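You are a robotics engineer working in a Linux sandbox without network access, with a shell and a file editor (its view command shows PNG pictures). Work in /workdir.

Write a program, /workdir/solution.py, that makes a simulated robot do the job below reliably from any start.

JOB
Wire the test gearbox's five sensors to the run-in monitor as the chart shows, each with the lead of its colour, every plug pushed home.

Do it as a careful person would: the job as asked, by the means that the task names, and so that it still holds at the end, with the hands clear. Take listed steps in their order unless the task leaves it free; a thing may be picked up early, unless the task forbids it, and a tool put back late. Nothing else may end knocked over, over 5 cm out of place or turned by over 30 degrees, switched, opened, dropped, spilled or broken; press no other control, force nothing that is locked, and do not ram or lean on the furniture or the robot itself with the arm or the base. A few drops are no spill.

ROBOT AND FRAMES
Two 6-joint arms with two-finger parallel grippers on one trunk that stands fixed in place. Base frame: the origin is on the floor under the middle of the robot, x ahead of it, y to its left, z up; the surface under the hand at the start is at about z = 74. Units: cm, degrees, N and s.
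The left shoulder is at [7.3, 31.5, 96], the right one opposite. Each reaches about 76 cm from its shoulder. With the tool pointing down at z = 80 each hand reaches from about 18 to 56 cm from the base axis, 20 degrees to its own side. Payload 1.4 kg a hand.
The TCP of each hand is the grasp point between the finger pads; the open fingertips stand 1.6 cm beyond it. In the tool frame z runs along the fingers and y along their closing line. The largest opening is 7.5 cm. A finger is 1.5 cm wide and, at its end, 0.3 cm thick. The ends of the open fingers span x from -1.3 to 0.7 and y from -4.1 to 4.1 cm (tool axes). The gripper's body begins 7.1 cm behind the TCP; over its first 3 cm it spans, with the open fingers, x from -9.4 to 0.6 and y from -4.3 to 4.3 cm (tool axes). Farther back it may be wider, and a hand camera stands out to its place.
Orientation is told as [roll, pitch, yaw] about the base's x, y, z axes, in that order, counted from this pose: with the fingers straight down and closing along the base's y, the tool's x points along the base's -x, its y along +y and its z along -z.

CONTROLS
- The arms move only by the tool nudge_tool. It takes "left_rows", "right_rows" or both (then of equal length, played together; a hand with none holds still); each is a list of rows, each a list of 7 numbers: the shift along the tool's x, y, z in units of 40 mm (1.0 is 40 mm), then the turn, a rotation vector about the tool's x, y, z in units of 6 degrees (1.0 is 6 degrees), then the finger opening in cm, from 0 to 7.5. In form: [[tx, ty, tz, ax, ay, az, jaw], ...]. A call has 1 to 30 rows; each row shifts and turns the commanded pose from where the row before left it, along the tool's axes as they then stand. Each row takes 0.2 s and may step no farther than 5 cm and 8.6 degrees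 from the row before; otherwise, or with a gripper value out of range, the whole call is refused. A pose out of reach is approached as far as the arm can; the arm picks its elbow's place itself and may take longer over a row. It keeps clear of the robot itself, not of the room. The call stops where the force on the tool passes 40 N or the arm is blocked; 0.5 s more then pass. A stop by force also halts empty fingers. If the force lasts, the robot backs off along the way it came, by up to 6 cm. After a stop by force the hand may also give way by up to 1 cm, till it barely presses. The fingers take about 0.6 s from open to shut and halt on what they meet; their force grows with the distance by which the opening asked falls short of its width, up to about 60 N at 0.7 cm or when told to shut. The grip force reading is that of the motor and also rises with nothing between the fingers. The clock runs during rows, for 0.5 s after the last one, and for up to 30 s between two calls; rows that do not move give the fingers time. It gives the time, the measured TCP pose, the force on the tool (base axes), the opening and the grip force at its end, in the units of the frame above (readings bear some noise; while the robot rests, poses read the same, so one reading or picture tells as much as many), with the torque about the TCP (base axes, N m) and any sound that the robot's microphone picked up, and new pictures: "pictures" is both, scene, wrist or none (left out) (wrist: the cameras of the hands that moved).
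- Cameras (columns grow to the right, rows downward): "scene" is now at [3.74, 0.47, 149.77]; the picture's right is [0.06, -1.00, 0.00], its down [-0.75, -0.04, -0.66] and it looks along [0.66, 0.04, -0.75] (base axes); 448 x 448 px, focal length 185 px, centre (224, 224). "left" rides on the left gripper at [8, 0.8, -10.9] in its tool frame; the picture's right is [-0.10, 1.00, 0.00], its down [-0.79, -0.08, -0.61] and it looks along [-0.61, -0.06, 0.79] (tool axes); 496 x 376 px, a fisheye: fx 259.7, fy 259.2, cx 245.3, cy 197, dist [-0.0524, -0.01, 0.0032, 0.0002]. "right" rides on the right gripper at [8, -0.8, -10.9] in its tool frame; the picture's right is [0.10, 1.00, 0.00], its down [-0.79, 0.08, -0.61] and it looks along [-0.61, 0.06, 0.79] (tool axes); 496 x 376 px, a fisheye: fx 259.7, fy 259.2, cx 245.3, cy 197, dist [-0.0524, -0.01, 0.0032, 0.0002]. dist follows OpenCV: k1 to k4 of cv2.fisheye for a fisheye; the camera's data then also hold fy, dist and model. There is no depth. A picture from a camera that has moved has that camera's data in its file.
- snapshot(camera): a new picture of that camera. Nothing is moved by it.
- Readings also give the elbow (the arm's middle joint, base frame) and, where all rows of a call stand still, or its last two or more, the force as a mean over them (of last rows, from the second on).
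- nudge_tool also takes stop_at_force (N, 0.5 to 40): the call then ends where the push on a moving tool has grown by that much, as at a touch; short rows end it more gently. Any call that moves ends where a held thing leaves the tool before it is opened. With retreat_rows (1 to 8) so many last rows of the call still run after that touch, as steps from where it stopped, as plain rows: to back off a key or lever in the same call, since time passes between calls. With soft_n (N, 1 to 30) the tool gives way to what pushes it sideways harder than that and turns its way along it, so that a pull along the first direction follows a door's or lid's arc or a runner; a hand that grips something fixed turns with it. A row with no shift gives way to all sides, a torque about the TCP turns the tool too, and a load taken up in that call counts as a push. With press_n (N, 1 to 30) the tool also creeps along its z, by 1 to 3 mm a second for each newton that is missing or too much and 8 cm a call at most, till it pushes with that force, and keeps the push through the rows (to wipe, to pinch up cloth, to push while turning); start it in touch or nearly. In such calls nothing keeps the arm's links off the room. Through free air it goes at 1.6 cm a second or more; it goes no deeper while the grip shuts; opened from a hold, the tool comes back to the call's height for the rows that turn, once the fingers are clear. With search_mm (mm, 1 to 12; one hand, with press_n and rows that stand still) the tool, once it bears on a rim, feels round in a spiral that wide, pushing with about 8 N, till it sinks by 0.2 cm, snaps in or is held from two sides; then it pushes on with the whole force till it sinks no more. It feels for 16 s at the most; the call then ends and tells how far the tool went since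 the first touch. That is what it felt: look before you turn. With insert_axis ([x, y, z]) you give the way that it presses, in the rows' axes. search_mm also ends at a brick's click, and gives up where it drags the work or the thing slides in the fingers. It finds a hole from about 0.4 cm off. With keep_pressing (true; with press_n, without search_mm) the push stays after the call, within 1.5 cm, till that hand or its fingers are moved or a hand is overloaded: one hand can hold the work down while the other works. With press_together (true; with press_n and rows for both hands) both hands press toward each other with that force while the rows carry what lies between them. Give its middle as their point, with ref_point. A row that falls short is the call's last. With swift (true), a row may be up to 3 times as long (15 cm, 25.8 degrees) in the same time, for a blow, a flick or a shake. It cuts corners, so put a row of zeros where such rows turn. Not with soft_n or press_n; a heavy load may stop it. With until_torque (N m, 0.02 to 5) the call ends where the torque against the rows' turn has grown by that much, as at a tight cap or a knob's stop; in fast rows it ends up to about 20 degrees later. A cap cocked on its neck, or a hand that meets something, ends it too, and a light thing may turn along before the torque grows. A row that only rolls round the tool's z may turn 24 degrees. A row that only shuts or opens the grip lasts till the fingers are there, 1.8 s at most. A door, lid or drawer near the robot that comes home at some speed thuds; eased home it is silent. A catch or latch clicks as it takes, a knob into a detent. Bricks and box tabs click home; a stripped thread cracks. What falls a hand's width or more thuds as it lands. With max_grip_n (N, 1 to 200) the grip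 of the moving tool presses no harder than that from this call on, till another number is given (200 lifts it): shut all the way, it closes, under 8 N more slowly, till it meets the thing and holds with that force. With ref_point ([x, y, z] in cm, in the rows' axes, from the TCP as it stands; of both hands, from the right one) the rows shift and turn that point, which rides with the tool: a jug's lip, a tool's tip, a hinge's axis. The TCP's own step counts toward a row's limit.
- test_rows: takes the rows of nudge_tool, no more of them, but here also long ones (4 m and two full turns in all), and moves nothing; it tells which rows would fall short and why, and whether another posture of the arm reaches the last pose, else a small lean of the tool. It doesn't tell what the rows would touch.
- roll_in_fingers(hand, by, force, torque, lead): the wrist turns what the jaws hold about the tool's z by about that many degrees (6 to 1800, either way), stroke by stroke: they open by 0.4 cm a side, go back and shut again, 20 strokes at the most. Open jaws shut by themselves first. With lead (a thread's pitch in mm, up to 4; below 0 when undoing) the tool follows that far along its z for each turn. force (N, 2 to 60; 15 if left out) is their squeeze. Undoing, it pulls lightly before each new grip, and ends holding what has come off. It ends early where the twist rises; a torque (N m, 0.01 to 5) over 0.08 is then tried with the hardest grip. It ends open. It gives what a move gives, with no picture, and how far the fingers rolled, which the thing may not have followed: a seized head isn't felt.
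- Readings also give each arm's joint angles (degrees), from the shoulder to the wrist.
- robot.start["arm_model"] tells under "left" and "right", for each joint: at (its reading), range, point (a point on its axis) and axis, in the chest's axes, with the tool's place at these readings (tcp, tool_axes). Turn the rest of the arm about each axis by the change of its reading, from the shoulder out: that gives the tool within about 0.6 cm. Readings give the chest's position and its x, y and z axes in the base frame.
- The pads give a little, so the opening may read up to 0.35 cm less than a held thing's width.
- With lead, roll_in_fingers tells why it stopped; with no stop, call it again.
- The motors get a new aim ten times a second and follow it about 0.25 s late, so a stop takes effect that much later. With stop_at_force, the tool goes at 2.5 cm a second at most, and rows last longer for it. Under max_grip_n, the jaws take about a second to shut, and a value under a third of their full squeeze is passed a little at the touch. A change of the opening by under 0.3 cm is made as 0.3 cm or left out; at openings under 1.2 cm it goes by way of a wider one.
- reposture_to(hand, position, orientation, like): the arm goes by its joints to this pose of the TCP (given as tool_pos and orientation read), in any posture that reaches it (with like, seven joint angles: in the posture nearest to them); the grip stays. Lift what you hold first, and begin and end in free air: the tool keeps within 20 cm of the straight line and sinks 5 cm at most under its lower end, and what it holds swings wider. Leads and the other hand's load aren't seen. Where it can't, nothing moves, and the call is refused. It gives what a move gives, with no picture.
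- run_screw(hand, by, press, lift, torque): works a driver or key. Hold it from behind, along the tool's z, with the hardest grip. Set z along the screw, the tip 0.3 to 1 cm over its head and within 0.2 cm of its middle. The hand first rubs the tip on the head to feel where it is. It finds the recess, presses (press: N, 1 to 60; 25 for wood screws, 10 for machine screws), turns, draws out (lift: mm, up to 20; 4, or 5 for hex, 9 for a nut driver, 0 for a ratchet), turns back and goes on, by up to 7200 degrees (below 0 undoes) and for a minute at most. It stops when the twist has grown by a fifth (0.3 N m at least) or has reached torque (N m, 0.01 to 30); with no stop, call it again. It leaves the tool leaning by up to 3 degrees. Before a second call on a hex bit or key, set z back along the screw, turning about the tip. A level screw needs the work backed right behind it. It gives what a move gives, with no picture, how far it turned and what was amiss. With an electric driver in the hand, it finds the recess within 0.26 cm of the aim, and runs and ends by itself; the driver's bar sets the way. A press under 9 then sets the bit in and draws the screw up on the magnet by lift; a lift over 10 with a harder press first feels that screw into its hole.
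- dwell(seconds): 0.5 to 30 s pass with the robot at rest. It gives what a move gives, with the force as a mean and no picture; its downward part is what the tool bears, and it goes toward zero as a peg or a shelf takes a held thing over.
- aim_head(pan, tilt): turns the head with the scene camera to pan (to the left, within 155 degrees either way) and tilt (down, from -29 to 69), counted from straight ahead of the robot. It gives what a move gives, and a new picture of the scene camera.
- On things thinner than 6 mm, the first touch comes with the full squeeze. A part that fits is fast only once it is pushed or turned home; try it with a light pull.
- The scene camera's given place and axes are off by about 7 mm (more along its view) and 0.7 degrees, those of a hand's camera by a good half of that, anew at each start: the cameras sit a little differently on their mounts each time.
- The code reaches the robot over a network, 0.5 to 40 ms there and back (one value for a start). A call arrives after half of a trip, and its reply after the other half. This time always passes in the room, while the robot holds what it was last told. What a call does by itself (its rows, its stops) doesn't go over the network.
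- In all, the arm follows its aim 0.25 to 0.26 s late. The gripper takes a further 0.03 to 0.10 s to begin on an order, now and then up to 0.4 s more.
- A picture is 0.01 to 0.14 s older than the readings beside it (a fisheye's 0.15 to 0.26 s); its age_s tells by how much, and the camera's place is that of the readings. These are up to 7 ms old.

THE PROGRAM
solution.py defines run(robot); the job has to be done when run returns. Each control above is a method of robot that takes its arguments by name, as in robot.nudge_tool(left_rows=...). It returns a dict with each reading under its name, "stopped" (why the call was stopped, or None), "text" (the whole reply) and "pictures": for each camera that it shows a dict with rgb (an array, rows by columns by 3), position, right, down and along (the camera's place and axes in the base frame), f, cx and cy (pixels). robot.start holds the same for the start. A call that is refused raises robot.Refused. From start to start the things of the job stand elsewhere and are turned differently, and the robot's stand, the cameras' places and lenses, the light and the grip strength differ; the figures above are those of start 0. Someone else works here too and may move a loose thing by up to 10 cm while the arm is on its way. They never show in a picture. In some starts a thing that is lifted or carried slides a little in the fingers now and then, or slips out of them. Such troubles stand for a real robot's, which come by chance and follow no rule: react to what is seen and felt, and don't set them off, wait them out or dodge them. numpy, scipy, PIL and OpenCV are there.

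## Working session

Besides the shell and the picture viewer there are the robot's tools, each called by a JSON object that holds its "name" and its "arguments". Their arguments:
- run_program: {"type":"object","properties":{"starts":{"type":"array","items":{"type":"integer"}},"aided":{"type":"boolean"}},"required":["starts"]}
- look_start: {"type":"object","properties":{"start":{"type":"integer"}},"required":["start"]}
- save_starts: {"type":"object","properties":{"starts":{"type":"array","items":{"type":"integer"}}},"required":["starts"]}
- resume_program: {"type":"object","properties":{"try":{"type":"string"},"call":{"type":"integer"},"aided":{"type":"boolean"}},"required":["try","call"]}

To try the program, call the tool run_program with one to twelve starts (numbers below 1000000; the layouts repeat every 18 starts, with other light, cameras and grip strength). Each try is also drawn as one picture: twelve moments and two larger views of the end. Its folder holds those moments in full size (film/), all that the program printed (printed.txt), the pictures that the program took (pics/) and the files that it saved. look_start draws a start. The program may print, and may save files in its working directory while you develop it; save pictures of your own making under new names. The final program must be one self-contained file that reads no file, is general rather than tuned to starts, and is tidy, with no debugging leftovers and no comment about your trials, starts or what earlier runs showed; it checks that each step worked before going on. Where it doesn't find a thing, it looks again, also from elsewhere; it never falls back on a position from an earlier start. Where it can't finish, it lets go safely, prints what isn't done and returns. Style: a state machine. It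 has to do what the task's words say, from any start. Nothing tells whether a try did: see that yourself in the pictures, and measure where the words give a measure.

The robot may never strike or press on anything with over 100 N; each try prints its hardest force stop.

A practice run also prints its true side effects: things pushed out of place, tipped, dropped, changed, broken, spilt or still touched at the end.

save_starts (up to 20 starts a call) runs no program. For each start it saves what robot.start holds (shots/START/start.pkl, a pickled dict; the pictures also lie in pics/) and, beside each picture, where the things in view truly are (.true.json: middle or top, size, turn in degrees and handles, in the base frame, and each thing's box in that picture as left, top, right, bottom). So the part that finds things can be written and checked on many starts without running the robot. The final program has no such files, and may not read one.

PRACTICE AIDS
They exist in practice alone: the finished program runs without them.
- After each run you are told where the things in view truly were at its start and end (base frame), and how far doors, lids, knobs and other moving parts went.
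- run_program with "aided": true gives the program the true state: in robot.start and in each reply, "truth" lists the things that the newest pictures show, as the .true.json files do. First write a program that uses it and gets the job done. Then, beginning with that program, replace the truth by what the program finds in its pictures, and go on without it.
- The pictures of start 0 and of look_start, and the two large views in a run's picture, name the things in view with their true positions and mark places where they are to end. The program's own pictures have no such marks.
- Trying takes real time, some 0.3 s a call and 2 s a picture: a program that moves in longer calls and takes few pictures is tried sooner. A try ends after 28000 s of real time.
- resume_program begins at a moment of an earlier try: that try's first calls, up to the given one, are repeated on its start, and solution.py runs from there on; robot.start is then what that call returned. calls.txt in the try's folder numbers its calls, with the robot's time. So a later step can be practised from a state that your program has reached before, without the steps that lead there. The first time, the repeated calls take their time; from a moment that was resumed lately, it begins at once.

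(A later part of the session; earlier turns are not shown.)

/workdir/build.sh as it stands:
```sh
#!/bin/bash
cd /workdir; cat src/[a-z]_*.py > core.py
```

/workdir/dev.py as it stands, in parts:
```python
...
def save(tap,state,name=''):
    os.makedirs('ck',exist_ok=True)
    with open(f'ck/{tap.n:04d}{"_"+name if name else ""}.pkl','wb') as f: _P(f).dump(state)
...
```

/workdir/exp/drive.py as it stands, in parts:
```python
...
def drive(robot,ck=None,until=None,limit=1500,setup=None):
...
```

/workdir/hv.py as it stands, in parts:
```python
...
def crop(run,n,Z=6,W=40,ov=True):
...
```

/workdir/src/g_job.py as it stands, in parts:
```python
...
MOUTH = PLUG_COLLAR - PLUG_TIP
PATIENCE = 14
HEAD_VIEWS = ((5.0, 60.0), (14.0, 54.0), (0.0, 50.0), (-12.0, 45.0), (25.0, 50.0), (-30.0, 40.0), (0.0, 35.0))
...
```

{"name": "resume_program", "arguments": {"try": "031_start10", "call": 354, "aided": true}}

```text
start 10: the program ran to its end; ended at 845 s after 118 calls; force stops 0; side effects: none; picture: runs/038_start10/film.png
truly, at the start (base frame, cm): yellow lead middle [58.0, -28.0, 74.7]; yellow plug middle [42.4, -22.8, 74.7], turned -77.0 degrees; yellow plug middle [43.5, -27.5, 74.7], turned -77.0 degrees; red lead middle [63.1, 52.7, 74.4]; red plug middle [45.3, 55.9, 74.7], turned -98.0 degrees; red plug middle [45.3, 51.0, 74.7], turned -91.0 degrees; blue lead middle [57.9, -33.3, 74.5]; blue plug middle [41.3, -40.3, 74.7], turned -59.0 degrees; blue plug middle [43.7, -44.4, 74.7], turned -60.0 degrees; green lead middle [56.0, 42.2, 74.3]; green plug middle [41.2, 38.5, 74.7], turned -96.0 degrees; green plug middle [41.7, 33.1, 74.7], turned -92.0 degrees; white lead middle [54.3, 55.9, 74.3]; white plug middle [36.6,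 59.8, 74.7], turned -94.0 degrees; white plug middle [36.4, 54.9, 74.7], turned -94.0 degrees
truly, at the end (base frame, cm): yellow lead middle [39.6, 11.7, 77.2]; yellow plug middle [48.0, -8.4, 79.0], turned -90.0 degrees; yellow plug middle [48.0, 32.8, 79.0], turned 90.0 degrees; red lead middle [33.4, 11.0, 76.9]; red plug middle [46.8, 27.6, 79.0], turned 91.0 degrees; red plug middle [48.0, -3.2, 79.0], turned 84.0 degrees; blue lead middle [52.2, -29.2, 75.9]; blue plug middle [37.6, -39.6, 74.7], turned 9.0 degrees; blue plug middle [40.7, -42.6, 74.7], turned 63.0 degrees; green lead middle [37.1, -16.9, 76.7]; green plug middle [48.4, -37.6, 75.0], turned -78.0 degrees; green plug middle [48.0, 2.0, 79.0], turned 91.0 degrees; white lead middle [54.3, 55.9, 74.3]; white plug middle [36.6, 59.8, 74.7], turned -94.0 degrees; white plug middle [36.3, 54.9, 74.7], turned -91.0 degrees
472 END take_plug 5 {'yellow': 4, 'red': 2, 'blue': 0, 'green': 4, 'white': 0, None: 0} 472 calls 319 s 9 cpu
```

```bash
cd /workdir; cat runs/038_start10/dev.txt | cut -c1-220; ls runs/038_start10/pics | head -30
```

```text
354 spot <39.9,44.9,74.75,81> None 0.34
356 hung 2.49  T [37.2, 32.3, 132.1]/-177/40 [45.0, 34.3, 76.5]/55/34
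358 hung tug 0.74 [-1.3 -1.8 -4.1]  T [37.8, 58.7, 127.7]/-140/48 [43.3, 59.5, 75.8]/81/56
361 hung 0.29  T [37.1, 32.3, 134.4]/-176/36 [43.4, 35.6, 81.9]/85/31
363 over spot
364 laid  T [27.4, 26.6, 108.4]/-189/78 [38.3, 50.7, 74.7]/72/90
368 set down  T [34.2, -7.5, 75.1]/-151/73 [38.3, 46.3, 74.7]/70/90
372 survey -10.00 44.00 {green:[<39.3,43.6,74.75,68>]}
375 hover <39.1,43.8,74.75,68> 0.86 0.00 True 45.00 left
375 above <39.2,43.9,74.69,67> 2.07 -0.31 1.00
378 low <39.1,43.9,74.72,68> 0.65 0.92  T [34.1, -7.5, 75.0]/-151/75 [38.3, 46.3, 74.7]/70/90
379 gripping [-0.13 -0.11 -0.12] [0.2 0.  2.1]
380 gripped 1.39 True True
380 spot <47.0,48.6,74.75,64> 5 0.80
382 hung 0.61  T [43.4, -1.3, 85.5]/-176/52 [41.0, 0.2, 145.4]/-39/160
384 over spot
385 laid  T [44.2, 41.0, 74.7]/-70/90 [40.9, 31.2, 117.0]/2/112
388 rehearsed -2.37 [ 0.2  -1.06]
391 held [2,3,4,5,9] 1.39 0.80 [-0.01 -0.01 -0.14] -0.87 -2.54 [ 0.46 -1.21]  T [43.2, 40.3, 75.1]/-56/90 [42.6, 2.5, 77.7]/-1/90
392 rehearsed -1.06 [-0.04  0.41]
393 at mouth -0.04 [0.01 0.34] [-3.1  3.1  1.3]
394 entered 0.60 [-0.02  0.17] [-0.1 -0.5 -0.6]
395 pushed 12.00 -1.41 [-0.48  0.13] [-2.6  2.7 -2.2] 
396 pushed 15.00 -0.23 [-0.38  0.15] [-2.1  2.8 -3.2] snap
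401 seat 5 [4,3,2,8] -0.00 1.00 1.00  T [43.2, 40.3, 75.1]/-56/90 [48.0, 2.0, 79.0]/0/90
404 survey -2.97 47.99 {green:[<45.6,37.4,74.75,121>]}
407 hover <45.7,37.2,74.75,123> 0.64 0.00 False 45.00 left
407 above <45.4,37.8,75.12,122> -1.78 46.71 0.99
410 low <45.4,37.7,75.18,122> -0.86 0.84  T [43.2, 40.3, 75.1]/-56/90 [48.0, 2.0, 79.0]/0/90
411 gripping [0.06 0.05 0.04] [-1.6 -1.4  1. ]
412 gripped 1.97 False False
412 placing <40.0,50.9,74.75,118>
416 set down  T [36.2, 47.4, 75.1]/-23/90 [48.0, 2.0, 79.0]/0/90
420 survey -10.00 50.00 {green:[<39.7,45.4,74.75,155>]}
423 hover <40.0,45.3,74.75,153> 0.62 0.00 False 45.00 left
423 above <39.3,45.7,75.08,155> -2.12 46.45 1.00
426 low <39.2,45.8,75.03,155> -1.14 0.82  T [36.2, 47.4, 75.1]/-23/90 [48.0, 2.0, 79.0]/0/90
427 gripping [ 0.13 -0.11  0.06] [ 0.7 -0.9  2.5]
428 gripped 1.97 False False
428 placing <40.0,50.9,74.75,118>
432 set down  T [35.9, 48.5, 75.1]/-21/90 [48.0, 2.0, 79.0]/0/90
436 survey -10.00 50.00 {green:[<39.5,46.5,74.75,156>]}
441 seat 5 [8,9,4,3,2] 0.03 0.98 1.00  T [35.9, 48.5, 75.1]/-21/90 [48.0, 2.0, 79.0]/0/90
446 drawn 3.00 2.40
447 drawn 8.00 -1.45
447 spot <52.3,-43.5,74.75,-52> 5 1.15
449 hung 0.41  T [44.6, 2.3, 85.5]/-80/51 [41.3, 1.9, 145.5]/42/156
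451 over spot
452 laid  T [48.9, -37.8, 74.7]/-127/90 [43.9, -25.3, 116.5]/8/107
455 rehearsed -2.36 [-0.25 -0.97]
458 held [3,2,4,5,8,9] 1.38 0.77 [ 0.12 -0.04 -0.14] 3.56 -2.05 [-0.13 -1.28]  T [48.4, -37.6, 75.0]/-165/88 [42.7, 1.8, 77.9]/1/87
459 rehearsed -1.01 [0.28 0.33]
460 at mouth 0.29 [-0.    0.67] [-2.9 -3.3  0.8]
461 entered 0.72 [-0.08  0.06] [-3.5 -1.9  0.3]
462 pushed 12.00 -1.27 [ 0.38 -0.01] [ 0.  -1.2 -3.6] 
463 pushed 15.00 -0.49 [0.3  0.06] [-1.9 -2.7 -1.4] 
464 pushed 17.00 0.12 [0.2  0.11] [-3.7 -1.7 -2. ] snap
469 seat 5 [3,2,4,8,9] -0.02 1.00 0.99  T [48.4, -37.6, 75.0]/-168/88 [48.0, 2.0, 79.0]/1/90
472 survey 4.00 -43.98 {green:[<46.2,-39.2,74.75,10>]}
472 !! END take_plug 5 {'yellow': 4, 'red': 2, 'blue': 0, 'green': 4, 'white': 0, None: 0} 472 calls 319 s 9 cpu
404_scene.json
404_scene.png
406_scene.json
406_scene.png
409_scene.json
409_scene.png
412_scene.json
412_scene.png
416_scene.json
416_scene.png
419_left.json
419_left.png
422_left.json
422_left.png
425_left.json
425_left.png
430_scene.json
430_scene.png
433_scene.json
433_scene.png
438_left.json
438_left.png
448_left.json
448_left.png
452_left.json
452_left.png
455_left.json
455_left.png
458_left.json
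458_left.png
```

```bash
cd /workdir; python - <<'EOF'
from PIL import Image
import glob
fs=sorted(glob.glob('runs/038_start10/pics/*_scene.png')); print(fs)
fs=fs[3:9]
W=Image.new('RGB',(1500,800))
for i,f in enumerate(fs):
    im=Image.open(f); W.paste(im.crop((40,100,390,380)).resize((500,400),Image.LANCZOS),((i%3)*500,(i//3)*400))
W.save('v/m.png')
EOF
```

```text
['runs/038_start10/pics/404_scene.png', 'runs/038_start10/pics/406_scene.png', 'runs/038_start10/pics/409_scene.png', 'runs/038_start10/pics/412_scene.png', 'runs/038_start10/pics/416_scene.png', 'runs/038_start10/pics/430_scene.png', 'runs/038_start10/pics/433_scene.png', 'runs/038_start10/pics/465_scene.png', 'runs/038_start10/pics/481_scene.png', 'runs/038_start10/pics/498_scene.png', 'runs/038_start10/pics/501_scene.png']
```

View /workdir/v/m.png

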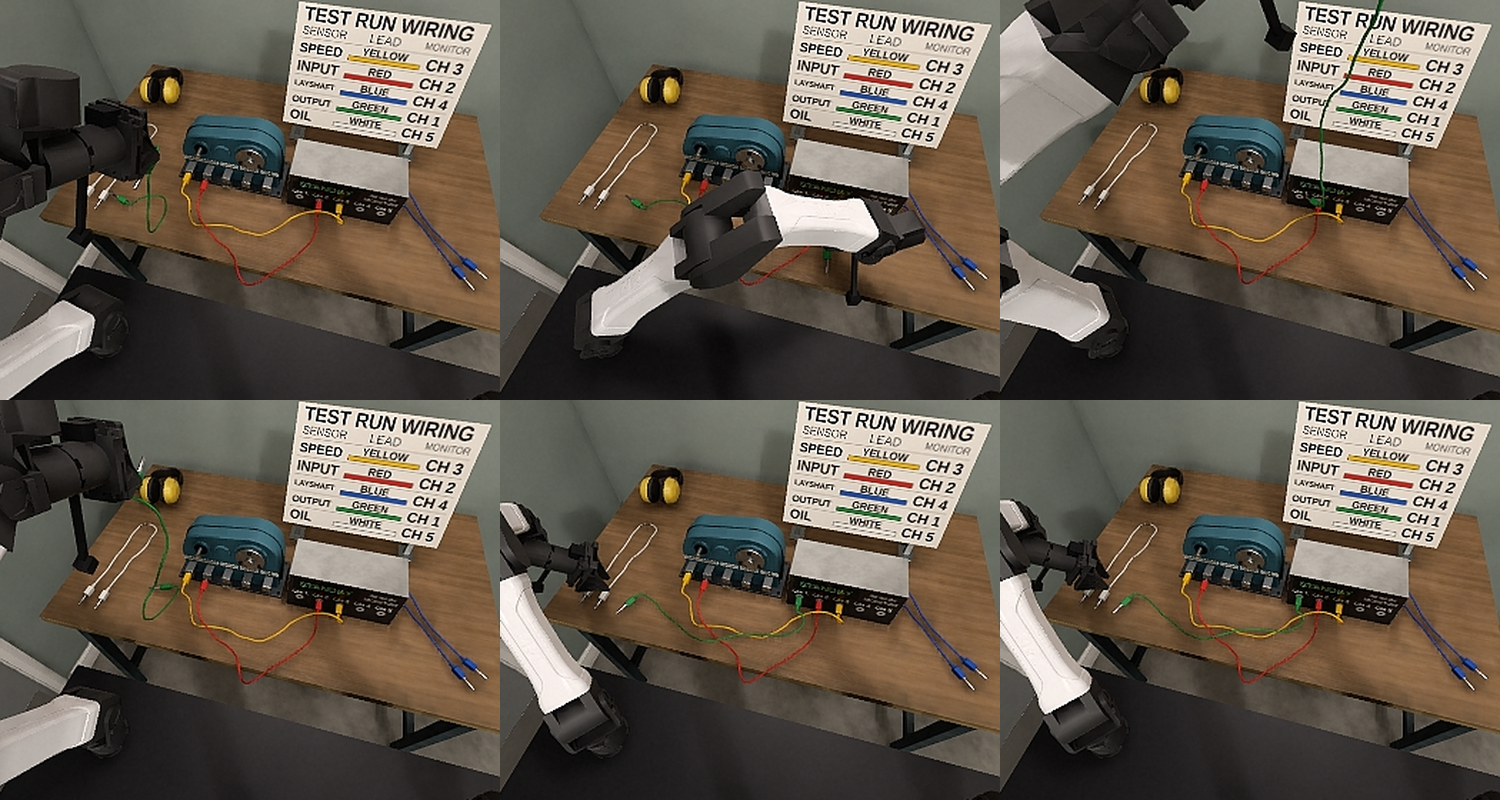

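```bash
cd /workdir; rm FILM; sed -i 's/^PATIENCE = 14/PATIENCE = 20/' src/g_job.py; ./build.sh; cat > solution.py <<'EOF'
import sys; sys.path[:0]=['/workdir','/workdir/exp']
from drive import drive
def run(robot): drive(robot,limit=1200)
EOF
df -h /workdir | tail -1; du -sh runs
```

```text
/dev/vda        252G  5.1G   77G   7% /
3.1G	runs
```

{"name": "run_program", "arguments": {"starts": [1,2,3,4,5,7,8,9,10,11,12,13], "aided": true}}

```text
start 1: the program ran to its end; ended at 1122 s after 659 calls; force stops 9, the hardest at 48 N; side effects: none; picture: runs/039_start1/film.png
truly, at the start (base frame, cm): yellow lead middle [53.6, -40.5, 74.4]; yellow plug middle [38.2, -31.1, 74.7], turned -113.0 degrees; yellow plug middle [36.2, -35.6, 74.7], turned -110.0 degrees; red lead middle [59.6, 42.7, 74.4]; red plug middle [42.9, 50.0, 74.7], turned -108.0 degrees; red plug middle [42.0, 45.3, 74.7], turned -106.0 degrees; blue lead middle [65.0, -46.9, 74.3]; blue plug middle [47.2, -47.5, 74.7], turned -89.0 degrees; blue plug middle [47.6, -51.4, 74.7], turned -81.0 degrees; green lead middle [57.9, 34.9, 75.2]; green plug middle [42.4, 33.5, 74.7], turned -102.0 degrees; green plug middle [41.4, 28.8, 74.7], turned -103.0 degrees; white lead middle [51.8, 47.1, 74.3]; white plug middle [35.2, 54.1, 74.7], turned -105.0 degrees; white plug middle [33.9, 49.5, 74.7], turned -105.0 degrees
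truly, at the end (base frame, cm): yellow lead middle [35.9, 6.5, 76.3]; yellow plug middle [48.0, 27.8, 79.0], turned 90.0 degrees; yellow plug middle [48.0, -13.4, 79.0], turned -47.0 degrees; red lead middle [32.3, 6.9, 75.6]; red plug middle [48.0, -8.2, 79.0], turned 90.0 degrees; red plug middle [48.0, 22.6, 79.0], turned 90.0 degrees; blue lead middle [33.1, -0.8, 76.0]; blue plug middle [48.0, 17.2, 79.0], turned -90.0 degrees; blue plug middle [48.0, -18.6, 79.0], turned -10.0 degrees; green lead middle [45.5, 43.7, 74.8]; green plug middle [43.6, 29.9, 74.7], turned -42.0 degrees; green plug middle [42.4, 27.0, 74.8], turned -49.0 degrees; white lead middle [35.0, -9.4, 76.5]; white plug middle [48.0, 6.0, 79.0], turned -90.0 degrees; white plug middle [48.0, -23.8, 79.0], turned 90.0 degrees
70 yellow, take_plug: stopped in row 3 (right hand): the force on the tool passed its limit at 40 N (the readings
230 white, push: stopped in row 23 (left hand): the force on the tool passed its limit at 40 N (the readings are f
327 green, take_plug: stopped in row 3 (left hand): the force on the tool passed its limit at 46 N (the readings a
342 green, take_plug: the fingers shut to 2.1 cm, so not on the plug alone
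356 green, take_plug: the plug cannot be gripped as it lies
365 green, take_plug: the hand did not get where it was sent
367 green, recover: the hand did not get where it was sent
382 green, take_plug: the plug cannot be gripped as it lies
394 green, take_plug: stopped in row 9 (left hand): the force on the tool passed its limit at 44 N (the readings a
407 green, take_plug: stopped in row 8 (left hand): the force on the tool passed its limit at 45 N (the readings a
423 green, take_plug: stopped in row 4 (left hand): the force on the tool passed its limit at 47 N (the readings a
438 green, take_plug: the plug cannot be gripped as it lies
452 green, take_plug: the plug cannot be gripped as it lies
466 green, take_plug: the plug cannot be gripped as it lies
480 green, take_plug: the plug cannot be gripped as it lies
494 green, take_plug: the plug cannot be gripped as it lies
509 green, take_plug: the hand did not get where it was sent
511 green, recover: the hand did not get where it was sent
521 green, take_plug: stopped in row 9 (left hand): the force on the tool passed its limit at 48 N (the readings a
537 green, take_plug: stopped in row 8 (left hand): the force on the tool passed its limit at 40 N (the readings a
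553 green, take_plug: stopped in row 7 (left hand): the force on the tool passed its limit at 46 N (the readings a
569 green, take_plug: the hand did not get where it was sent
659 Not done: the green lead is not home in OUTPUT; the green lead is not home in CH 1
659 END None 8 {'yellow': 2, 'red': 0, 'blue': 0, 'green': 20, 'white': 1, None: 0} 659 calls 1307 s 66 cpu

start 2: the program ran to its end; ended at 2150 s after 1200 calls; force stops 3, the hardest at 42 N; side effects: none; picture: runs/039_start2/film.png
truly, at the start (base frame, cm): yellow lead middle [47.7, -24.0, 80.4]; yellow plug middle [34.7, -20.5, 74.7], turned -89.0 degrees; yellow plug middle [34.8, -25.3, 74.7], turned -89.0 degrees; red lead middle [67.6, 47.7, 74.3]; red plug middle [51.0, 52.1, 74.8], turned -101.0 degrees; red plug middle [50.1, 47.4, 74.7], turned -101.0 degrees; blue lead middle [58.4, -34.7, 74.3]; blue plug middle [41.6, -41.3, 74.7], turned -61.0 degrees; blue plug middle [44.0, -45.5, 74.7], turned -61.0 degrees; green lead middle [53.7, 35.9, 74.3]; green plug middle [43.6, 30.8, 74.7], turned -113.0 degrees; green plug middle [41.7, 26.4, 74.7], turned -113.0 degrees; white lead middle [53.2, 54.2, 74.3]; white plug middle [38.3, 57.3, 74.7], turned -125.0 degrees; white plug middle [35.6, 53.4, 74.7], turned -125.0 degrees
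truly, at the end (base frame, cm): yellow lead middle [38.4, -9.8, 76.2]; yellow plug middle [46.0, 9.0, 74.7], turned -33.0 degrees; yellow plug middle [47.9, -13.4, 79.0], turned 90.0 degrees; red lead middle [38.9, 2.1, 76.0]; red plug middle [48.0, -8.2, 79.0], turned -90.0 degrees; red plug middle [48.0, 22.6, 79.0], turned -113.0 degrees; blue lead middle [58.4, -34.7, 74.3]; blue plug middle [41.6, -41.3, 74.7], turned -61.0 degrees; blue plug middle [44.0, -45.5, 74.7], turned -61.0 degrees; green lead middle [34.0, -9.1, 75.1]; green plug middle [38.0, -34.1, 74.7], turned -32.0 degrees; green plug middle [48.0, 11.6, 79.0], turned 90.0 degrees; white lead middle [35.4, -9.8, 76.0]; white plug middle [48.0, -23.8, 79.0], turned 90.0 degrees; white plug middle [48.0, 6.0, 79.0], turned 90.0 degrees
210 yellow, push: stopped in row 3 (left hand): the force on the tool passed its limit at 40 N (the readings are f
215 yellow, check_seat: the plug is not in its socket
241 yellow, take_plug: the plug cannot be gripped as it lies
267 yellow, take_plug: the plug cannot be gripped as it lies
293 yellow, take_plug: the plug cannot be gripped as it lies
320 yellow, take_plug: stopped in row 10 (left hand): the force on the tool passed its limit at 42 N (the readings
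347 yellow, take_plug: the plug cannot be gripped as it lies
373 yellow, take_plug: the plug cannot be gripped as it lies
399 yellow, take_plug: the plug cannot be gripped as it lies
425 yellow, take_plug: the plug cannot be gripped as it lies
451 yellow, take_plug: the plug cannot be gripped as it lies
477 yellow, take_plug: the plug cannot be gripped as it lies
503 yellow, take_plug: the plug cannot be gripped as it lies
529 yellow, take_plug: the plug cannot be gripped as it lies
555 yellow, take_plug: the plug cannot be gripped as it lies
581 yellow, take_plug: the plug cannot be gripped as it lies
607 yellow, take_plug: the plug cannot be gripped as it lies
633 yellow, take_plug: the plug cannot be gripped as it lies
659 yellow, take_plug: the plug cannot be gripped as it lies
682 yellow, take_plug: the plug cannot be gripped as it lies
809 white, aim: the hand did not get where it was sent
855 white, aim: the plug sits askew in the fingers
941 white, push: stopped in row 24 (left hand): the force on the tool passed its limit at 40 N (the readings are f
1200 END take_plug 6 {'yellow': 20, 'red': 1, 'blue': 0, 'green': 10, 'white': 7, None: 0} 1200 calls 2617 s 109 cpu

start 3: the program ran to its end; ended at 1509 s after 770 calls; force stops 1, the hardest at 40 N; side effects: none; picture: runs/039_start3/film.png
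truly, at the start (base frame, cm): yellow lead middle [49.0, -31.2, 80.9]; yellow plug middle [35.9, -34.3, 74.7], turned -66.0 degrees; yellow plug middle [37.8, -38.7, 74.7], turned -66.0 degrees; red lead middle [53.1, 35.0, 74.4]; red plug middle [38.1, 44.3, 74.7], turned -115.0 degrees; red plug middle [35.4, 40.1, 74.7], turned -111.0 degrees; blue lead middle [56.3, -44.3, 74.3]; blue plug middle [38.6, -47.8, 74.7], turned -71.0 degrees; blue plug middle [40.1, -52.4, 74.7], turned -71.0 degrees; green lead middle [64.4, 36.9, 74.4]; green plug middle [46.4, 36.9, 74.8], turned -88.0 degrees; green plug middle [47.0, 32.2, 74.7], turned -86.0 degrees; white lead middle [64.8, 44.0, 74.4]; white plug middle [49.7, 52.5, 74.7], turned -110.0 degrees; white plug middle [46.6, 48.4, 74.7], turned -110.0 degrees
truly, at the end (base frame, cm): yellow lead middle [38.8, 2.3, 78.3]; yellow plug middle [48.0, 22.8, 79.0], turned -89.0 degrees; yellow plug middle [48.0, -18.4, 79.0], turned -91.0 degrees; red lead middle [38.8, 4.3, 78.2]; red plug middle [48.0, 17.6, 79.0], turned -90.0 degrees; red plug middle [48.0, -13.2, 79.0], turned -90.0 degrees; blue lead middle [33.0, -5.0, 76.6]; blue plug middle [48.0, 12.2, 79.0], turned -90.0 degrees; blue plug middle [48.0, -23.6, 79.0], turned -90.0 degrees; green lead middle [31.0, -0.4, 75.2]; green plug middle [48.0, 6.6, 79.0], turned -90.0 degrees; green plug middle [47.9, -8.0, 79.0], turned -90.0 degrees; white lead middle [32.8, -12.3, 75.8]; white plug middle [48.0, -28.8, 79.0], turned -90.0 degrees; white plug middle [48.0, 1.0, 79.0], turned 106.0 degrees
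183 red, aim: the plug sits askew in the fingers
322 red, aim: the pin does not find its hole
412 green, take_plug: the fingers shut to 0.0 cm, so not on the plug alone
428 green, lay_out: the plug slipped out
663 blue, aim: the plug sits askew in the fingers
688 blue, aim: the plug sits askew in the fingers
720 blue, push: stopped in row 17 (left hand): the force on the tool passed its limit at 40 N (the readings are fr
770 All five leads are wired as the chart shows.
770 END None 10 {'yellow': 2, 'red': 5, 'blue': 5, 'green': 2, 'white': 1, None: 0} 770 calls 2067 s 65 cpu

start 4: the program ran to its end; ended at 1115 s after 561 calls; force stops 0; side effects: none; picture: runs/039_start4/film.png
truly, at the start (base frame, cm): yellow lead middle [57.2, -25.5, 74.3]; yellow plug middle [39.0, -27.1, 74.7], turned -61.0 degrees; yellow plug middle [41.4, -31.3, 74.7], turned -61.0 degrees; red lead middle [62.3, 51.5, 74.3]; red plug middle [44.6, 54.8, 74.7], turned -93.0 degrees; red plug middle [44.3, 50.0, 74.7], turned -93.0 degrees; blue lead middle [56.7, -42.1, 74.3]; blue plug middle [38.7, -42.7, 74.7], turned -80.0 degrees; blue plug middle [39.5, -47.4, 74.7], turned -80.0 degrees; green lead middle [57.4, 42.3, 74.3]; green plug middle [39.9, 44.5, 74.7], turned -97.0 degrees; green plug middle [39.3, 39.8, 74.7], turned -97.0 degrees; white lead middle [53.9, 60.7, 74.3]; white plug middle [36.1, 63.6, 74.7], turned -92.0 degrees; white plug middle [35.9, 58.8, 74.7], turned -92.0 degrees
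truly, at the end (base frame, cm): yellow lead middle [35.1, 11.9, 76.0]; yellow plug middle [48.0, 32.8, 79.0], turned 90.0 degrees; yellow plug middle [48.0, -8.4, 79.0], turned -19.0 degrees; red lead middle [32.8, 11.5, 76.4]; red plug middle [48.0, -3.2, 79.0], turned -90.0 degrees; red plug middle [48.0, 27.6, 79.0], turned -57.0 degrees; blue lead middle [36.8, 6.9, 76.7]; blue plug middle [47.8, -13.6, 79.0], turned -147.0 degrees; blue plug middle [48.0, 22.2, 79.0], turned -90.0 degrees; green lead middle [31.3, 10.0, 75.2]; green plug middle [48.0, 16.6, 79.0], turned -151.0 degrees; green plug middle [48.0, 2.0, 79.0], turned 90.0 degrees; white lead middle [34.5, -4.0, 77.1]; white plug middle [48.0, 11.0, 79.0], turned -90.0 degrees; white plug middle [48.0, -18.8, 79.0], turned 90.0 degrees
561 All five leads are wired as the chart shows.
561 END None 10 {'yellow': 3, 'red': 1, 'blue': 2, 'green': 1, 'white': 1, None: 0} 561 calls 1477 s 47 cpu

start 5: the program ran to its end; ended at 1556 s after 794 calls; force stops 1, the hardest at 40 N; side effects: none; picture: runs/039_start5/film.png
truly, at the start (base frame, cm): yellow lead middle [49.9, -25.3, 81.1]; yellow plug middle [36.6, -24.0, 74.7], turned -84.0 degrees; yellow plug middle [37.2, -28.7, 74.7], turned -84.0 degrees; red lead middle [58.9, 47.5, 74.3]; red plug middle [40.9, 48.4, 74.7], turned -86.0 degrees; red plug middle [41.3, 43.6, 74.7], turned -86.0 degrees; blue lead middle [61.3, -41.9, 74.3]; blue plug middle [43.3, -43.3, 74.7], turned -78.0 degrees; blue plug middle [44.4, -48.0, 74.7], turned -78.0 degrees; green lead middle [48.7, 33.3, 74.3]; green plug middle [38.1, 29.1, 74.7], turned -120.0 degrees; green plug middle [35.7, 24.9, 74.7], turned -120.0 degrees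; white lead middle [57.9, 56.2, 74.3]; white plug middle [40.0, 58.8, 74.7], turned -91.0 degrees; white plug middle [40.0, 54.0, 74.7], turned -91.0 degrees
truly, at the end (base frame, cm): yellow lead middle [43.6, 7.4, 76.0]; yellow plug middle [48.0, 27.8, 79.0], turned 90.0 degrees; yellow plug middle [48.0, -13.4, 79.0], turned -129.0 degrees; red lead middle [41.0, 11.4, 78.0]; red plug middle [48.0, -8.2, 79.0], turned 102.0 degrees; red plug middle [48.0, 22.6, 79.0], turned -90.0 degrees; blue lead middle [34.8, 0.4, 76.5]; blue plug middle [48.0, 17.2, 79.0], turned -92.0 degrees; blue plug middle [48.0, -18.6, 79.0], turned 90.0 degrees; green lead middle [38.2, -0.6, 76.5]; green plug middle [48.0, -3.0, 79.0], turned -90.0 degrees; green plug middle [48.0, 11.6, 79.0], turned 90.0 degrees; white lead middle [38.8, -7.0, 76.5]; white plug middle [48.0, 6.0, 79.0], turned -90.0 degrees; white plug middle [48.0, -23.8, 79.0], turned -109.0 degrees
479 white, aim: the plug sits askew in the fingers
510 white, push: stopped in row 16 (left hand): the force on the tool passed its limit at 40 N (the readings are f
545 green, lay_out: the hand did not get where it was sent
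794 All five leads are wired as the chart shows.
794 END None 10 {'yellow': 5, 'red': 5, 'blue': 1, 'green': 7, 'white': 4, None: 0} 794 calls 2015 s 69 cpu

start 7: the program ran to its end; ended at 1110 s after 566 calls; force stops 0; side effects: none; picture: runs/039_start7/film.png
truly, at the start (base frame, cm): yellow lead middle [59.7, -31.7, 74.4]; yellow plug middle [41.5, -31.0, 74.7], turned -73.0 degrees; yellow plug middle [42.9, -35.6, 74.7], turned -73.0 degrees; red lead middle [54.2, 52.8, 74.3]; red plug middle [36.3, 50.2, 74.7], turned -74.0 degrees; red plug middle [37.6, 45.6, 74.7], turned -74.0 degrees; blue lead middle [54.6, -36.6, 74.3]; blue plug middle [39.0, -45.7, 74.7], turned -52.0 degrees; blue plug middle [42.0, -49.5, 74.7], turned -52.0 degrees; green lead middle [53.1, 35.9, 74.8]; green plug middle [35.8, 38.3, 74.7], turned -97.0 degrees; green plug middle [35.2, 33.5, 74.7], turned -97.0 degrees; white lead middle [65.5, 41.5, 74.3]; white plug middle [48.4, 47.3, 74.8], turned -101.0 degrees; white plug middle [47.4, 42.6, 74.7], turned -101.0 degrees
truly, at the end (base frame, cm): yellow lead middle [39.5, 6.1, 76.8]; yellow plug middle [48.0, -13.4, 79.0], turned 110.0 degrees; yellow plug middle [48.0, 27.8, 79.0], turned -90.0 degrees; red lead middle [36.8, 7.1, 77.5]; red plug middle [48.0, -8.2, 79.0], turned 137.0 degrees; red plug middle [48.0, 22.6, 79.0], turned 90.0 degrees; blue lead middle [36.4, -1.5, 77.9]; blue plug middle [48.0, -18.6, 79.0], turned -41.0 degrees; blue plug middle [48.0, 17.2, 79.0], turned 90.0 degrees; green lead middle [38.0, 9.4, 76.3]; green plug middle [48.0, 11.6, 79.0], turned 89.0 degrees; green plug middle [48.0, -3.0, 79.0], turned -90.0 degrees; white lead middle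 [34.1, -8.0, 77.0]; white plug middle [48.0, 6.0, 79.0], turned -90.0 degrees; white plug middle [47.9, -23.8, 79.0], turned 90.0 degrees
246 blue, aim: the plug sits askew in the fingers
566 All five leads are wired as the chart shows.
566 END None 10 {'yellow': 1, 'red': 1, 'blue': 3, 'green': 1, 'white': 2, None: 0} 566 calls 1494 s 46 cpu

start 8: the program ran to its end; ended at 1045 s after 531 calls; force stops 4, the hardest at 40 N; side effects: none; picture: runs/039_start8/film.png
truly, at the start (base frame, cm): yellow lead middle [50.4, -30.2, 74.3]; yellow plug middle [33.1, -26.7, 74.7], turned -64.0 degrees; yellow plug middle [35.3, -31.0, 74.7], turned -64.0 degrees; red lead middle [66.3, 48.5, 74.4]; red plug middle [48.6, 50.6, 74.7], turned -88.0 degrees; red plug middle [48.8, 45.8, 74.7], turned -88.0 degrees; blue lead middle [51.0, -46.9, 74.3]; blue plug middle [35.3, -38.0, 74.7], turned -112.0 degrees; blue plug middle [33.5, -42.5, 74.7], turned -112.0 degrees; green lead middle [57.4, 40.6, 74.3]; green plug middle [39.5, 39.1, 74.7], turned -78.0 degrees; green plug middle [40.5, 34.4, 74.7], turned -78.0 degrees; white lead middle [53.7, 53.8, 74.3]; white plug middle [38.0, 55.0, 74.7], turned -114.0 degrees; white plug middle [36.0, 50.6, 74.7], turned -114.0 degrees
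truly, at the end (base frame, cm): yellow lead middle [35.9, 8.3, 77.7]; yellow plug middle [48.0, -13.4, 79.0], turned -90.0 degrees; yellow plug middle [48.0, 27.8, 79.0], turned 90.0 degrees; red lead middle [37.2, 9.6, 78.4]; red plug middle [48.0, -8.2, 79.0], turned -90.0 degrees; red plug middle [48.0, 22.6, 79.0], turned 104.0 degrees; blue lead middle [33.4, -1.1, 76.8]; blue plug middle [48.0, 17.2, 79.0], turned 90.0 degrees; blue plug middle [48.0, -18.6, 79.0], turned -90.0 degrees; green lead middle [31.3, 5.3, 75.3]; green plug middle [48.0, 11.6, 79.0], turned 105.0 degrees; green plug middle [48.0, -3.0, 79.0], turned -90.0 degrees; white lead middle [34.6, -8.7, 76.6]; white plug middle [48.0, 6.0, 79.0], turned 90.0 degrees; white plug middle [47.9, -23.8, 79.0], turned 90.0 degrees
133 yellow, push: stopped in row 17 (left hand): the force on the tool passed its limit at 40 N (the readings are 
213 white, push: stopped in row 17 (left hand): the force on the tool passed its limit at 40 N (the readings are f
356 red, take_plug: stopped in row 3 (left hand): the force on the tool passed its limit at 40 N (the readings are
527 white, push_again: stopped in row 1 (right hand): the force on the tool passed its limit at 40 N (the readings
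531 Not done: the white lead is not home in CH 5
531 END None 10 {'yellow': 1, 'red': 2, 'blue': 2, 'green': 1, 'white': 1, None: 0} 531 calls 1356 s 42 cpu

start 9: the program ran to its end; ended at 923 s after 457 calls; force stops 1, the hardest at 40 N; side effects: none; picture: runs/039_start9/film.png
truly, at the start (base frame, cm): yellow lead middle [60.3, -34.1, 74.3]; yellow plug middle [43.2, -31.2, 74.7], turned -56.0 degrees; yellow plug middle [46.0, -33.9, 74.7], turned -61.0 degrees; red lead middle [64.2, 37.6, 74.3]; red plug middle [49.9, 48.5, 74.7], turned -119.0 degrees; red plug middle [47.5, 44.4, 74.7], turned -120.0 degrees; blue lead middle [58.9, -43.7, 74.3]; blue plug middle [40.9, -43.6, 74.7], turned -83.0 degrees; blue plug middle [41.5, -48.4, 74.7], turned -83.0 degrees; green lead middle [58.5, 33.2, 75.0]; green plug middle [42.2, 34.1, 74.7], turned -105.0 degrees; green plug middle [40.9, 29.5, 74.7], turned -105.0 degrees; white lead middle [56.1, 45.5, 74.4]; white plug middle [42.4, 57.2, 74.7], turned -124.0 degrees; white plug middle [39.7, 53.2, 74.7], turned -122.0 degrees
truly, at the end (base frame, cm): yellow lead middle [37.0, 7.2, 76.5]; yellow plug middle [48.0, -13.4, 79.0], turned -90.0 degrees; yellow plug middle [48.0, 27.8, 79.0], turned 90.0 degrees; red lead middle [32.6, 7.1, 76.1]; red plug middle [48.0, -8.2, 79.0], turned 34.0 degrees; red plug middle [48.0, 22.6, 79.0], turned 90.0 degrees; blue lead middle [35.2, -0.6, 77.0]; blue plug middle [48.0, -18.6, 79.0], turned 90.0 degrees; blue plug middle [48.0, 17.2, 79.0], turned 91.0 degrees; green lead middle [31.7, 5.1, 76.4]; green plug middle [48.0, 11.6, 79.0], turned -90.0 degrees; green plug middle [47.9, -3.0, 79.0], turned 90.0 degrees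; white lead middle [34.7, -8.7, 76.0]; white plug middle [48.0, 6.0, 79.0], turned 90.0 degrees; white plug middle [47.9, -23.8, 79.0], turned 89.0 degrees
191 white, push: stopped in row 17 (left hand): the force on the tool passed its limit at 40 N (the readings are f
457 All five leads are wired as the chart shows.
457 END None 10 {'yellow': 1, 'red': 1, 'blue': 1, 'green': 1, 'white': 0, None: 0} 457 calls 1245 s 39 cpu

start 10: the program ran to its end; ended at 1300 s after 640 calls; force stops 0; side effects: none; picture: runs/039_start10/film.png
truly, at the start (base frame, cm): yellow lead middle [58.0, -28.0, 74.7]; yellow plug middle [42.4, -22.8, 74.7], turned -77.0 degrees; yellow plug middle [43.5, -27.5, 74.7], turned -77.0 degrees; red lead middle [63.1, 52.7, 74.4]; red plug middle [45.3, 55.9, 74.7], turned -98.0 degrees; red plug middle [45.3, 51.0, 74.7], turned -91.0 degrees; blue lead middle [57.9, -33.3, 74.5]; blue plug middle [41.3, -40.3, 74.7], turned -59.0 degrees; blue plug middle [43.7, -44.4, 74.7], turned -60.0 degrees; green lead middle [56.0, 42.2, 74.3]; green plug middle [41.2, 38.5, 74.7], turned -96.0 degrees; green plug middle [41.7, 33.1, 74.7], turned -92.0 degrees; white lead middle [54.3, 55.9, 74.3]; white plug middle [36.6, 59.8, 74.7], turned -94.0 degrees; white plug middle [36.4, 54.9, 74.7], turned -94.0 degrees
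truly, at the end (base frame, cm): yellow lead middle [37.4, 12.8, 75.7]; yellow plug middle [48.0, 32.8, 79.0], turned 90.0 degrees; yellow plug middle [48.0, -8.4, 79.0], turned -90.0 degrees; red lead middle [33.4, 13.7, 75.8]; red plug middle [48.0, 27.6, 79.0], turned -81.0 degrees; red plug middle [48.0, -3.2, 79.0], turned 90.0 degrees; blue lead middle [33.5, 3.0, 76.6]; blue plug middle [48.0, 22.2, 79.0], turned 91.0 degrees; blue plug middle [48.0, -13.6, 79.0], turned 90.0 degrees; green lead middle [33.4, 12.1, 76.6]; green plug middle [48.0, 16.6, 79.0], turned -90.0 degrees; green plug middle [48.0, 2.0, 79.0], turned 90.0 degrees; white lead middle [35.1, -4.6, 76.3]; white plug middle [48.0, 11.0, 79.0], turned -90.0 degrees; white plug middle [48.0, -18.8, 79.0], turned -90.0 degrees
232 red, check_seat: the plug is not in its socket
640 All five leads are wired as the chart shows.
640 END None 10 {'yellow': 1, 'red': 2, 'blue': 1, 'green': 1, 'white': 1, None: 0} 640 calls 1801 s 48 cpu

start 11: the program ran to its end; ended at 1266 s after 645 calls; force stops 3, the hardest at 41 N; side effects: none; picture: runs/039_start11/film.png
truly, at the start (base frame, cm): yellow lead middle [56.5, -35.5, 74.3]; yellow plug middle [38.5, -33.7, 74.7], turned -88.0 degrees; yellow plug middle [38.7, -38.5, 74.7], turned -88.0 degrees; red lead middle [50.9, 46.9, 74.3]; red plug middle [33.7, 51.1, 74.7], turned -96.0 degrees; red plug middle [32.6, 46.3, 74.7], turned -95.0 degrees; blue lead middle [56.7, -52.9, 74.3]; blue plug middle [40.6, -44.8, 74.7], turned -109.0 degrees; blue plug middle [39.1, -49.3, 74.7], turned -109.0 degrees; green lead middle [51.2, 36.2, 74.3]; green plug middle [33.6, 36.0, 74.7], turned -90.0 degrees; green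 plug middle [33.6, 31.2, 74.7], turned -90.0 degrees; white lead middle [65.1, 50.1, 74.3]; white plug middle [48.3, 57.7, 74.7], turned -109.0 degrees; white plug middle [48.2, 54.4, 74.7], turned -109.0 degrees
truly, at the end (base frame, cm): yellow lead middle [37.5, 3.9, 76.1]; yellow plug middle [48.0, 27.8, 79.0], turned 90.0 degrees; yellow plug middle [48.0, -13.4, 79.0], turned 81.0 degrees; red lead middle [40.5, 2.3, 76.5]; red plug middle [48.0, -8.2, 79.0], turned -90.0 degrees; red plug middle [48.0, 22.6, 79.0], turned -34.0 degrees; blue lead middle [34.8, -1.6, 78.7]; blue plug middle [48.0, -18.6, 79.0], turned 175.0 degrees; blue plug middle [48.0, 17.2, 79.0], turned -90.0 degrees; green lead middle [31.4, 7.0, 75.9]; green plug middle [48.0, 11.6, 79.0], turned -90.0 degrees; green plug middle [48.0, -3.0, 79.0], turned 90.0 degrees; white lead middle [34.8, -8.8, 76.5]; white plug middle [48.0, -23.8, 79.0], turned 90.0 degrees; white plug middle [48.0, 6.0, 79.0], turned 90.0 degrees
200 red, push: stopped in row 11 (left hand): the force on the tool passed its limit at 40 N (the readings are fro
308 white, aim: the hand did not get where it was sent
309 white, recover: stopped in row 5 (left hand): the arm was blocked; the commanded pose is now the measured one
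332 white, aim: the plug sits askew in the fingers
355 white, aim: the plug sits askew in the fingers
384 white, push: stopped in row 16 (left hand): the force on the tool passed its limit at 40 N (the readings are f
501 green, push: stopped in row 16 (left hand): the force on the tool passed its limit at 41 N (the readings are f
532 blue, lay_out: the plug slipped out
645 All five leads are wired as the chart shows.
645 END None 10 {'yellow': 2, 'red': 1, 'blue': 3, 'green': 2, 'white': 8, None: 0} 645 calls 1734 s 52 cpu

start 12: the program ran to its end; ended at 1204 s after 619 calls; force stops 0; side effects: none; picture: runs/039_start12/film.png
truly, at the start (base frame, cm): yellow lead middle [64.2, -44.1, 74.3]; yellow plug middle [50.4, -32.5, 74.7], turned -123.0 degrees; yellow plug middle [47.8, -36.5, 74.7], turned -123.0 degrees; red lead middle [55.0, 44.0, 74.3]; red plug middle [38.3, 50.6, 74.7], turned -104.0 degrees; red plug middle [37.1, 45.9, 74.7], turned -104.0 degrees; blue lead middle [55.7, -35.1, 74.6]; blue plug middle [39.1, -40.8, 74.7], turned -66.0 degrees; blue plug middle [41.1, -45.2, 74.7], turned -66.0 degrees; green lead middle [49.5, 35.0, 74.4]; green plug middle [39.8, 28.4, 74.7], turned -106.0 degrees; green plug middle [38.4, 23.8, 74.7], turned -106.0 degrees; white lead middle [53.3, 57.3, 74.3]; white plug middle [35.6, 61.0, 74.7], turned -94.0 degrees; white plug middle [35.3, 56.3, 74.7], turned -94.0 degrees
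truly, at the end (base frame, cm): yellow lead middle [39.2, 7.5, 76.1]; yellow plug middle [48.0, 27.8, 79.0], turned 90.0 degrees; yellow plug middle [48.0, -13.4, 79.0], turned 90.0 degrees; red lead middle [38.1, 5.1, 77.8]; red plug middle [48.0, 22.6, 79.0], turned -34.0 degrees; red plug middle [48.0, -8.2, 79.0], turned -47.0 degrees; blue lead middle [33.3, -2.0, 76.2]; blue plug middle [48.0, -18.6, 79.0], turned 90.0 degrees; blue plug middle [48.0, 17.2, 79.0], turned 90.0 degrees; green lead middle [35.0, 5.3, 75.9]; green plug middle [48.0, 11.6, 79.0], turned -90.0 degrees; green plug middle [48.0, -3.0, 79.0], turned 90.0 degrees; white lead middle [53.3, 57.3, 74.3]; white plug middle [35.6, 61.0, 74.7], turned -94.0 degrees; white plug middle [35.3, 56.3, 74.7], turned -93.0 degrees
145 red, lay_out: the plug slipped out
385 blue, lay_out: the plug slipped out
476 blue, aim: the plug sits askew in the fingers
619 Not done: the white lead is not home in OIL; the white lead is not home in CH 5
619 END None 8 {'yellow': 1, 'red': 3, 'blue': 3, 'green': 4, 'white': 20, None: 0} 619 calls 1590 s 69 cpu

start 13: the program ran to its end; ended at 1406 s after 715 calls; force stops 1, the hardest at 40 N; side effects: none; picture: runs/039_start13/film.png
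truly, at the start (base frame, cm): yellow lead middle [54.0, -37.7, 74.3]; yellow plug middle [36.3, -34.0, 74.7], turned -94.0 degrees; yellow plug middle [36.0, -38.8, 74.7], turned -94.0 degrees; red lead middle [62.9, 47.8, 74.3]; red plug middle [45.3, 51.7, 74.7], turned -95.0 degrees; red plug middle [44.9, 46.9, 74.7], turned -95.0 degrees; blue lead middle [55.8, -47.5, 74.3]; blue plug middle [37.7, -47.5, 74.7], turned -82.0 degrees; blue plug middle [38.4, -52.3, 74.7], turned -82.0 degrees; green lead middle [61.9, 37.4, 74.3]; green plug middle [44.4, 40.1, 74.7], turned -98.0 degrees; green plug middle [43.7, 35.3, 74.7], turned -98.0 degrees; white lead middle [52.3, 55.4, 74.3]; white plug middle [34.4, 58.2, 74.7], turned -91.0 degrees; white plug middle [34.3, 53.4, 74.7], turned -91.0 degrees
truly, at the end (base frame, cm): yellow lead middle [35.8, 6.3, 76.1]; yellow plug middle [48.0, -13.4, 79.0], turned -51.0 degrees; yellow plug middle [48.0, 27.8, 79.0], turned -90.0 degrees; red lead middle [32.5, 7.8, 76.0]; red plug middle [47.9, 22.6, 79.0], turned -90.0 degrees; red plug middle [48.0, -8.2, 79.0], turned 90.0 degrees; blue lead middle [35.5, -0.4, 77.0]; blue plug middle [48.0, 17.2, 79.0], turned 90.0 degrees; blue plug middle [48.0, -18.6, 79.0], turned -92.0 degrees; green lead middle [31.0, 5.6, 76.2]; green plug middle [48.0, 11.6, 79.0], turned -90.0 degrees; green plug middle [48.0, -3.0, 79.0], turned 90.0 degrees; white lead middle [34.3, -7.6, 77.1]; white plug middle [48.0, 6.0, 79.0], turned -90.0 degrees; white plug middle [48.0, -23.8, 79.0], turned 89.0 degrees
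165 yellow, lay_out: no place to lay the lead out
342 white, push: stopped in row 23 (left hand): the force on the tool passed its limit at 40 N (the readings are f
715 All five leads are wired as the chart shows.
715 END None 10 {'yellow': 9, 'red': 1, 'blue': 5, 'green': 2, 'white': 1, None: 0} 715 calls 1926 s 60 cpu
```

```bash
cd /workdir; sed -n '/^5[0-9] /,/^7[0-9] !!/p' runs/039_start1/dev.txt | cut -c1-200; sed -n '/^3[0-9][0-9] /p' runs/039_start1/dev.txt | cut -c1-200 | head -70
```

```text
53 calibrated right 5 12.00 [48.49 -2.14  1.92]
56 survey -9.00 -24.00 {yellow:[<39.5,-35.4,74.75,164>,<41.2,-31.0,74.75,158>] blue:[<51.0,-49.8,74.75,-168>,<50.6,-46.3,74.75,-177>]}
59 survey -9.00 -42.00 {yellow:[<39.3,-35.6,74.75,162>,<41.0,-31.2,74.75,158>] blue:[<51.4,-50.4,74.75,-169>,<50.7,-46.8,74.75,-179>]}
60 lead yellow [[-99.28,yellow],[1.08,red],[0.67,blue],[1.75,green],[0.51,white]]
63 survey -10.27 -33.15 {yellow:[<41.2,-31.5,74.75,158>,<39.4,-35.9,74.75,161>]}
66 hover <41.3,-31.4,74.75,159> 0.70 0.00 False 45.00 right
66 above <40.8,-31.3,74.93,160> -2.39 -0.27 0.87
69 low <40.8,-31.4,74.80,159> -1.51 0.74  T [38.2, -31.1, 74.7]/-203/90 [36.2, -35.6, 74.7]/-200/90
70 !! yellow, take_plug: stopped in row 3 (right hand): the force on the tool passed its limit at 40 N (the readings are from after the stop); the commanded pose is now the measured one
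301 held [1,2,3] 1.40 0.96 [ 0.06 -0.01 -0.04] -1.30 -1.93 [ 0.61 -0.93]  T [48.0, -8.2, 79.0]/0/91 [43.1, 23.2, 78.0]/0/94
302 rehearsed -0.92 [0.2  0.28]
303 at mouth -0.06 [-0.05  0.29] [-3.2 -0.6  0.1]
304 entered 0.28 [ 0.02 -0.18] [-2.6  0.3 -0.8]
305 pushed 12.00 -2.01 [-0.15  0.03] [-0.1  0.4 -7.1] 
306 pushed 15.00 -1.52 [-0.07  0.07] [  3.6   0.6 -13. ] 
307 pushed 17.00 -1.20 [-0.05  0.05] [ 0.3  1.2 -8.7] 
308 pushed 19.00 -0.62 [-0.18  0.09] [ 2.   1.1 -9.9] 
309 pushed 21.00 -0.11 [-0.09  0.09] [-5.2  9.2 -8.2] snap
314 seat 1 [3,2] -0.04 0.94 0.98  T [48.0, -8.2, 79.0]/0/90 [48.0, 22.6, 79.0]/1/90
314 lead green [[1.14,blue],[0.09,green]]
317 survey -4.46 35.37 {green:[<42.6,32.5,74.75,-123>,<42.2,29.4,74.75,-136>]}
320 hover <42.6,30.1,74.75,-136> 0.62 0.00 False 45.00 left
323 hover <42.7,30.0,74.75,-137> 0.73 0.00 False 45.00 left
323 above <42.1,29.5,74.96,-137> -0.26 -4.27 0.75
326 low <42.1,29.4,75.08,-137> -0.91 0.39  T [42.8, 29.9, 74.7]/-125/90 [42.0, 27.0, 74.7]/-138/90
327 !! green, take_plug: stopped in row 3 (left hand): the force on the tool passed its limit at 46 N (the readings are from after the stop); the commanded pose is now the measured one
333 survey -4.62 34.50 {green:[<42.5,32.4,74.75,-124>,<42.2,29.4,74.75,-136>]}
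336 hover <42.3,29.5,74.75,-137> 0.74 0.00 False 45.00 left
336 above <41.4,28.8,75.27,-138> -2.34 -2.90 0.74
339 low <41.6,29.0,74.81,-137> 0.42 0.37  T [42.8, 29.9, 74.7]/-125/90 [42.0, 27.0, 74.7]/-138/90
341 gripping [-0.07 -0.06 -0.05] [-1.5  0.3  0.9]
342 !! green, take_plug: the fingers shut to 2.1 cm, so not on the plug alone
347 survey -5.13 31.47 {green:[<43.5,32.4,74.75,-130>]}
350 survey -4.68 34.47 {green:[<42.6,29.4,74.75,-137>,<43.4,32.4,74.75,-130>]}
353 hover <43.1,30.1,74.75,-136> 0.73 0.00 False 45.00 left
356 hover <42.8,29.5,74.75,-138> 0.69 -6.00 False 45.00 left
356 above <43.9,30.2,73.68,-138> 0.57 3.19 0.79
356 !! green, take_plug: the plug cannot be gripped as it lies
361 survey -3.77 34.39 {green:[<43.4,32.4,74.75,-130>,<42.6,29.4,74.75,-136>]}
364 hover <42.6,29.5,74.75,-137> 0.66 0.00 False 45.00 left
364 above <42.5,29.3,74.68,-137> -2.19 -2.12 0.67
365 !! green, take_plug: the hand did not get where it was sent
367 !! green, recover: the hand did not get where it was sent
373 survey -4.73 31.47 {green:[<43.5,32.3,74.75,-130>]}
376 survey -3.77 34.44 {green:[<42.6,29.4,74.75,-136>,<43.4,32.4,74.75,-130>]}
379 hover <43.0,30.0,74.75,-137> 0.74 0.00 False 45.00 left
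382 hover <42.8,29.7,74.75,-137> 0.74 0.00 False 45.00 left
382 above <42.0,29.1,75.21,-137> -2.32 -3.83 0.76
382 !! green, take_plug: the plug cannot be gripped as it lies
387 survey -3.77 34.39 {green:[<42.5,29.4,74.75,-136>]}
390 survey -4.73 31.42 {green:[<43.6,32.2,74.75,-130>]}
393 hover <42.8,29.7,74.75,-136> 0.69 0.00 False 45.00 left
393 above <42.6,29.4,74.75,-137> 0.86 -1.89 0.70
394 !! green, take_plug: stopped in row 9 (left hand): the force on the tool passed its limit at 44 N (the readings are from after the stop); the commanded pose is now the measured one
```

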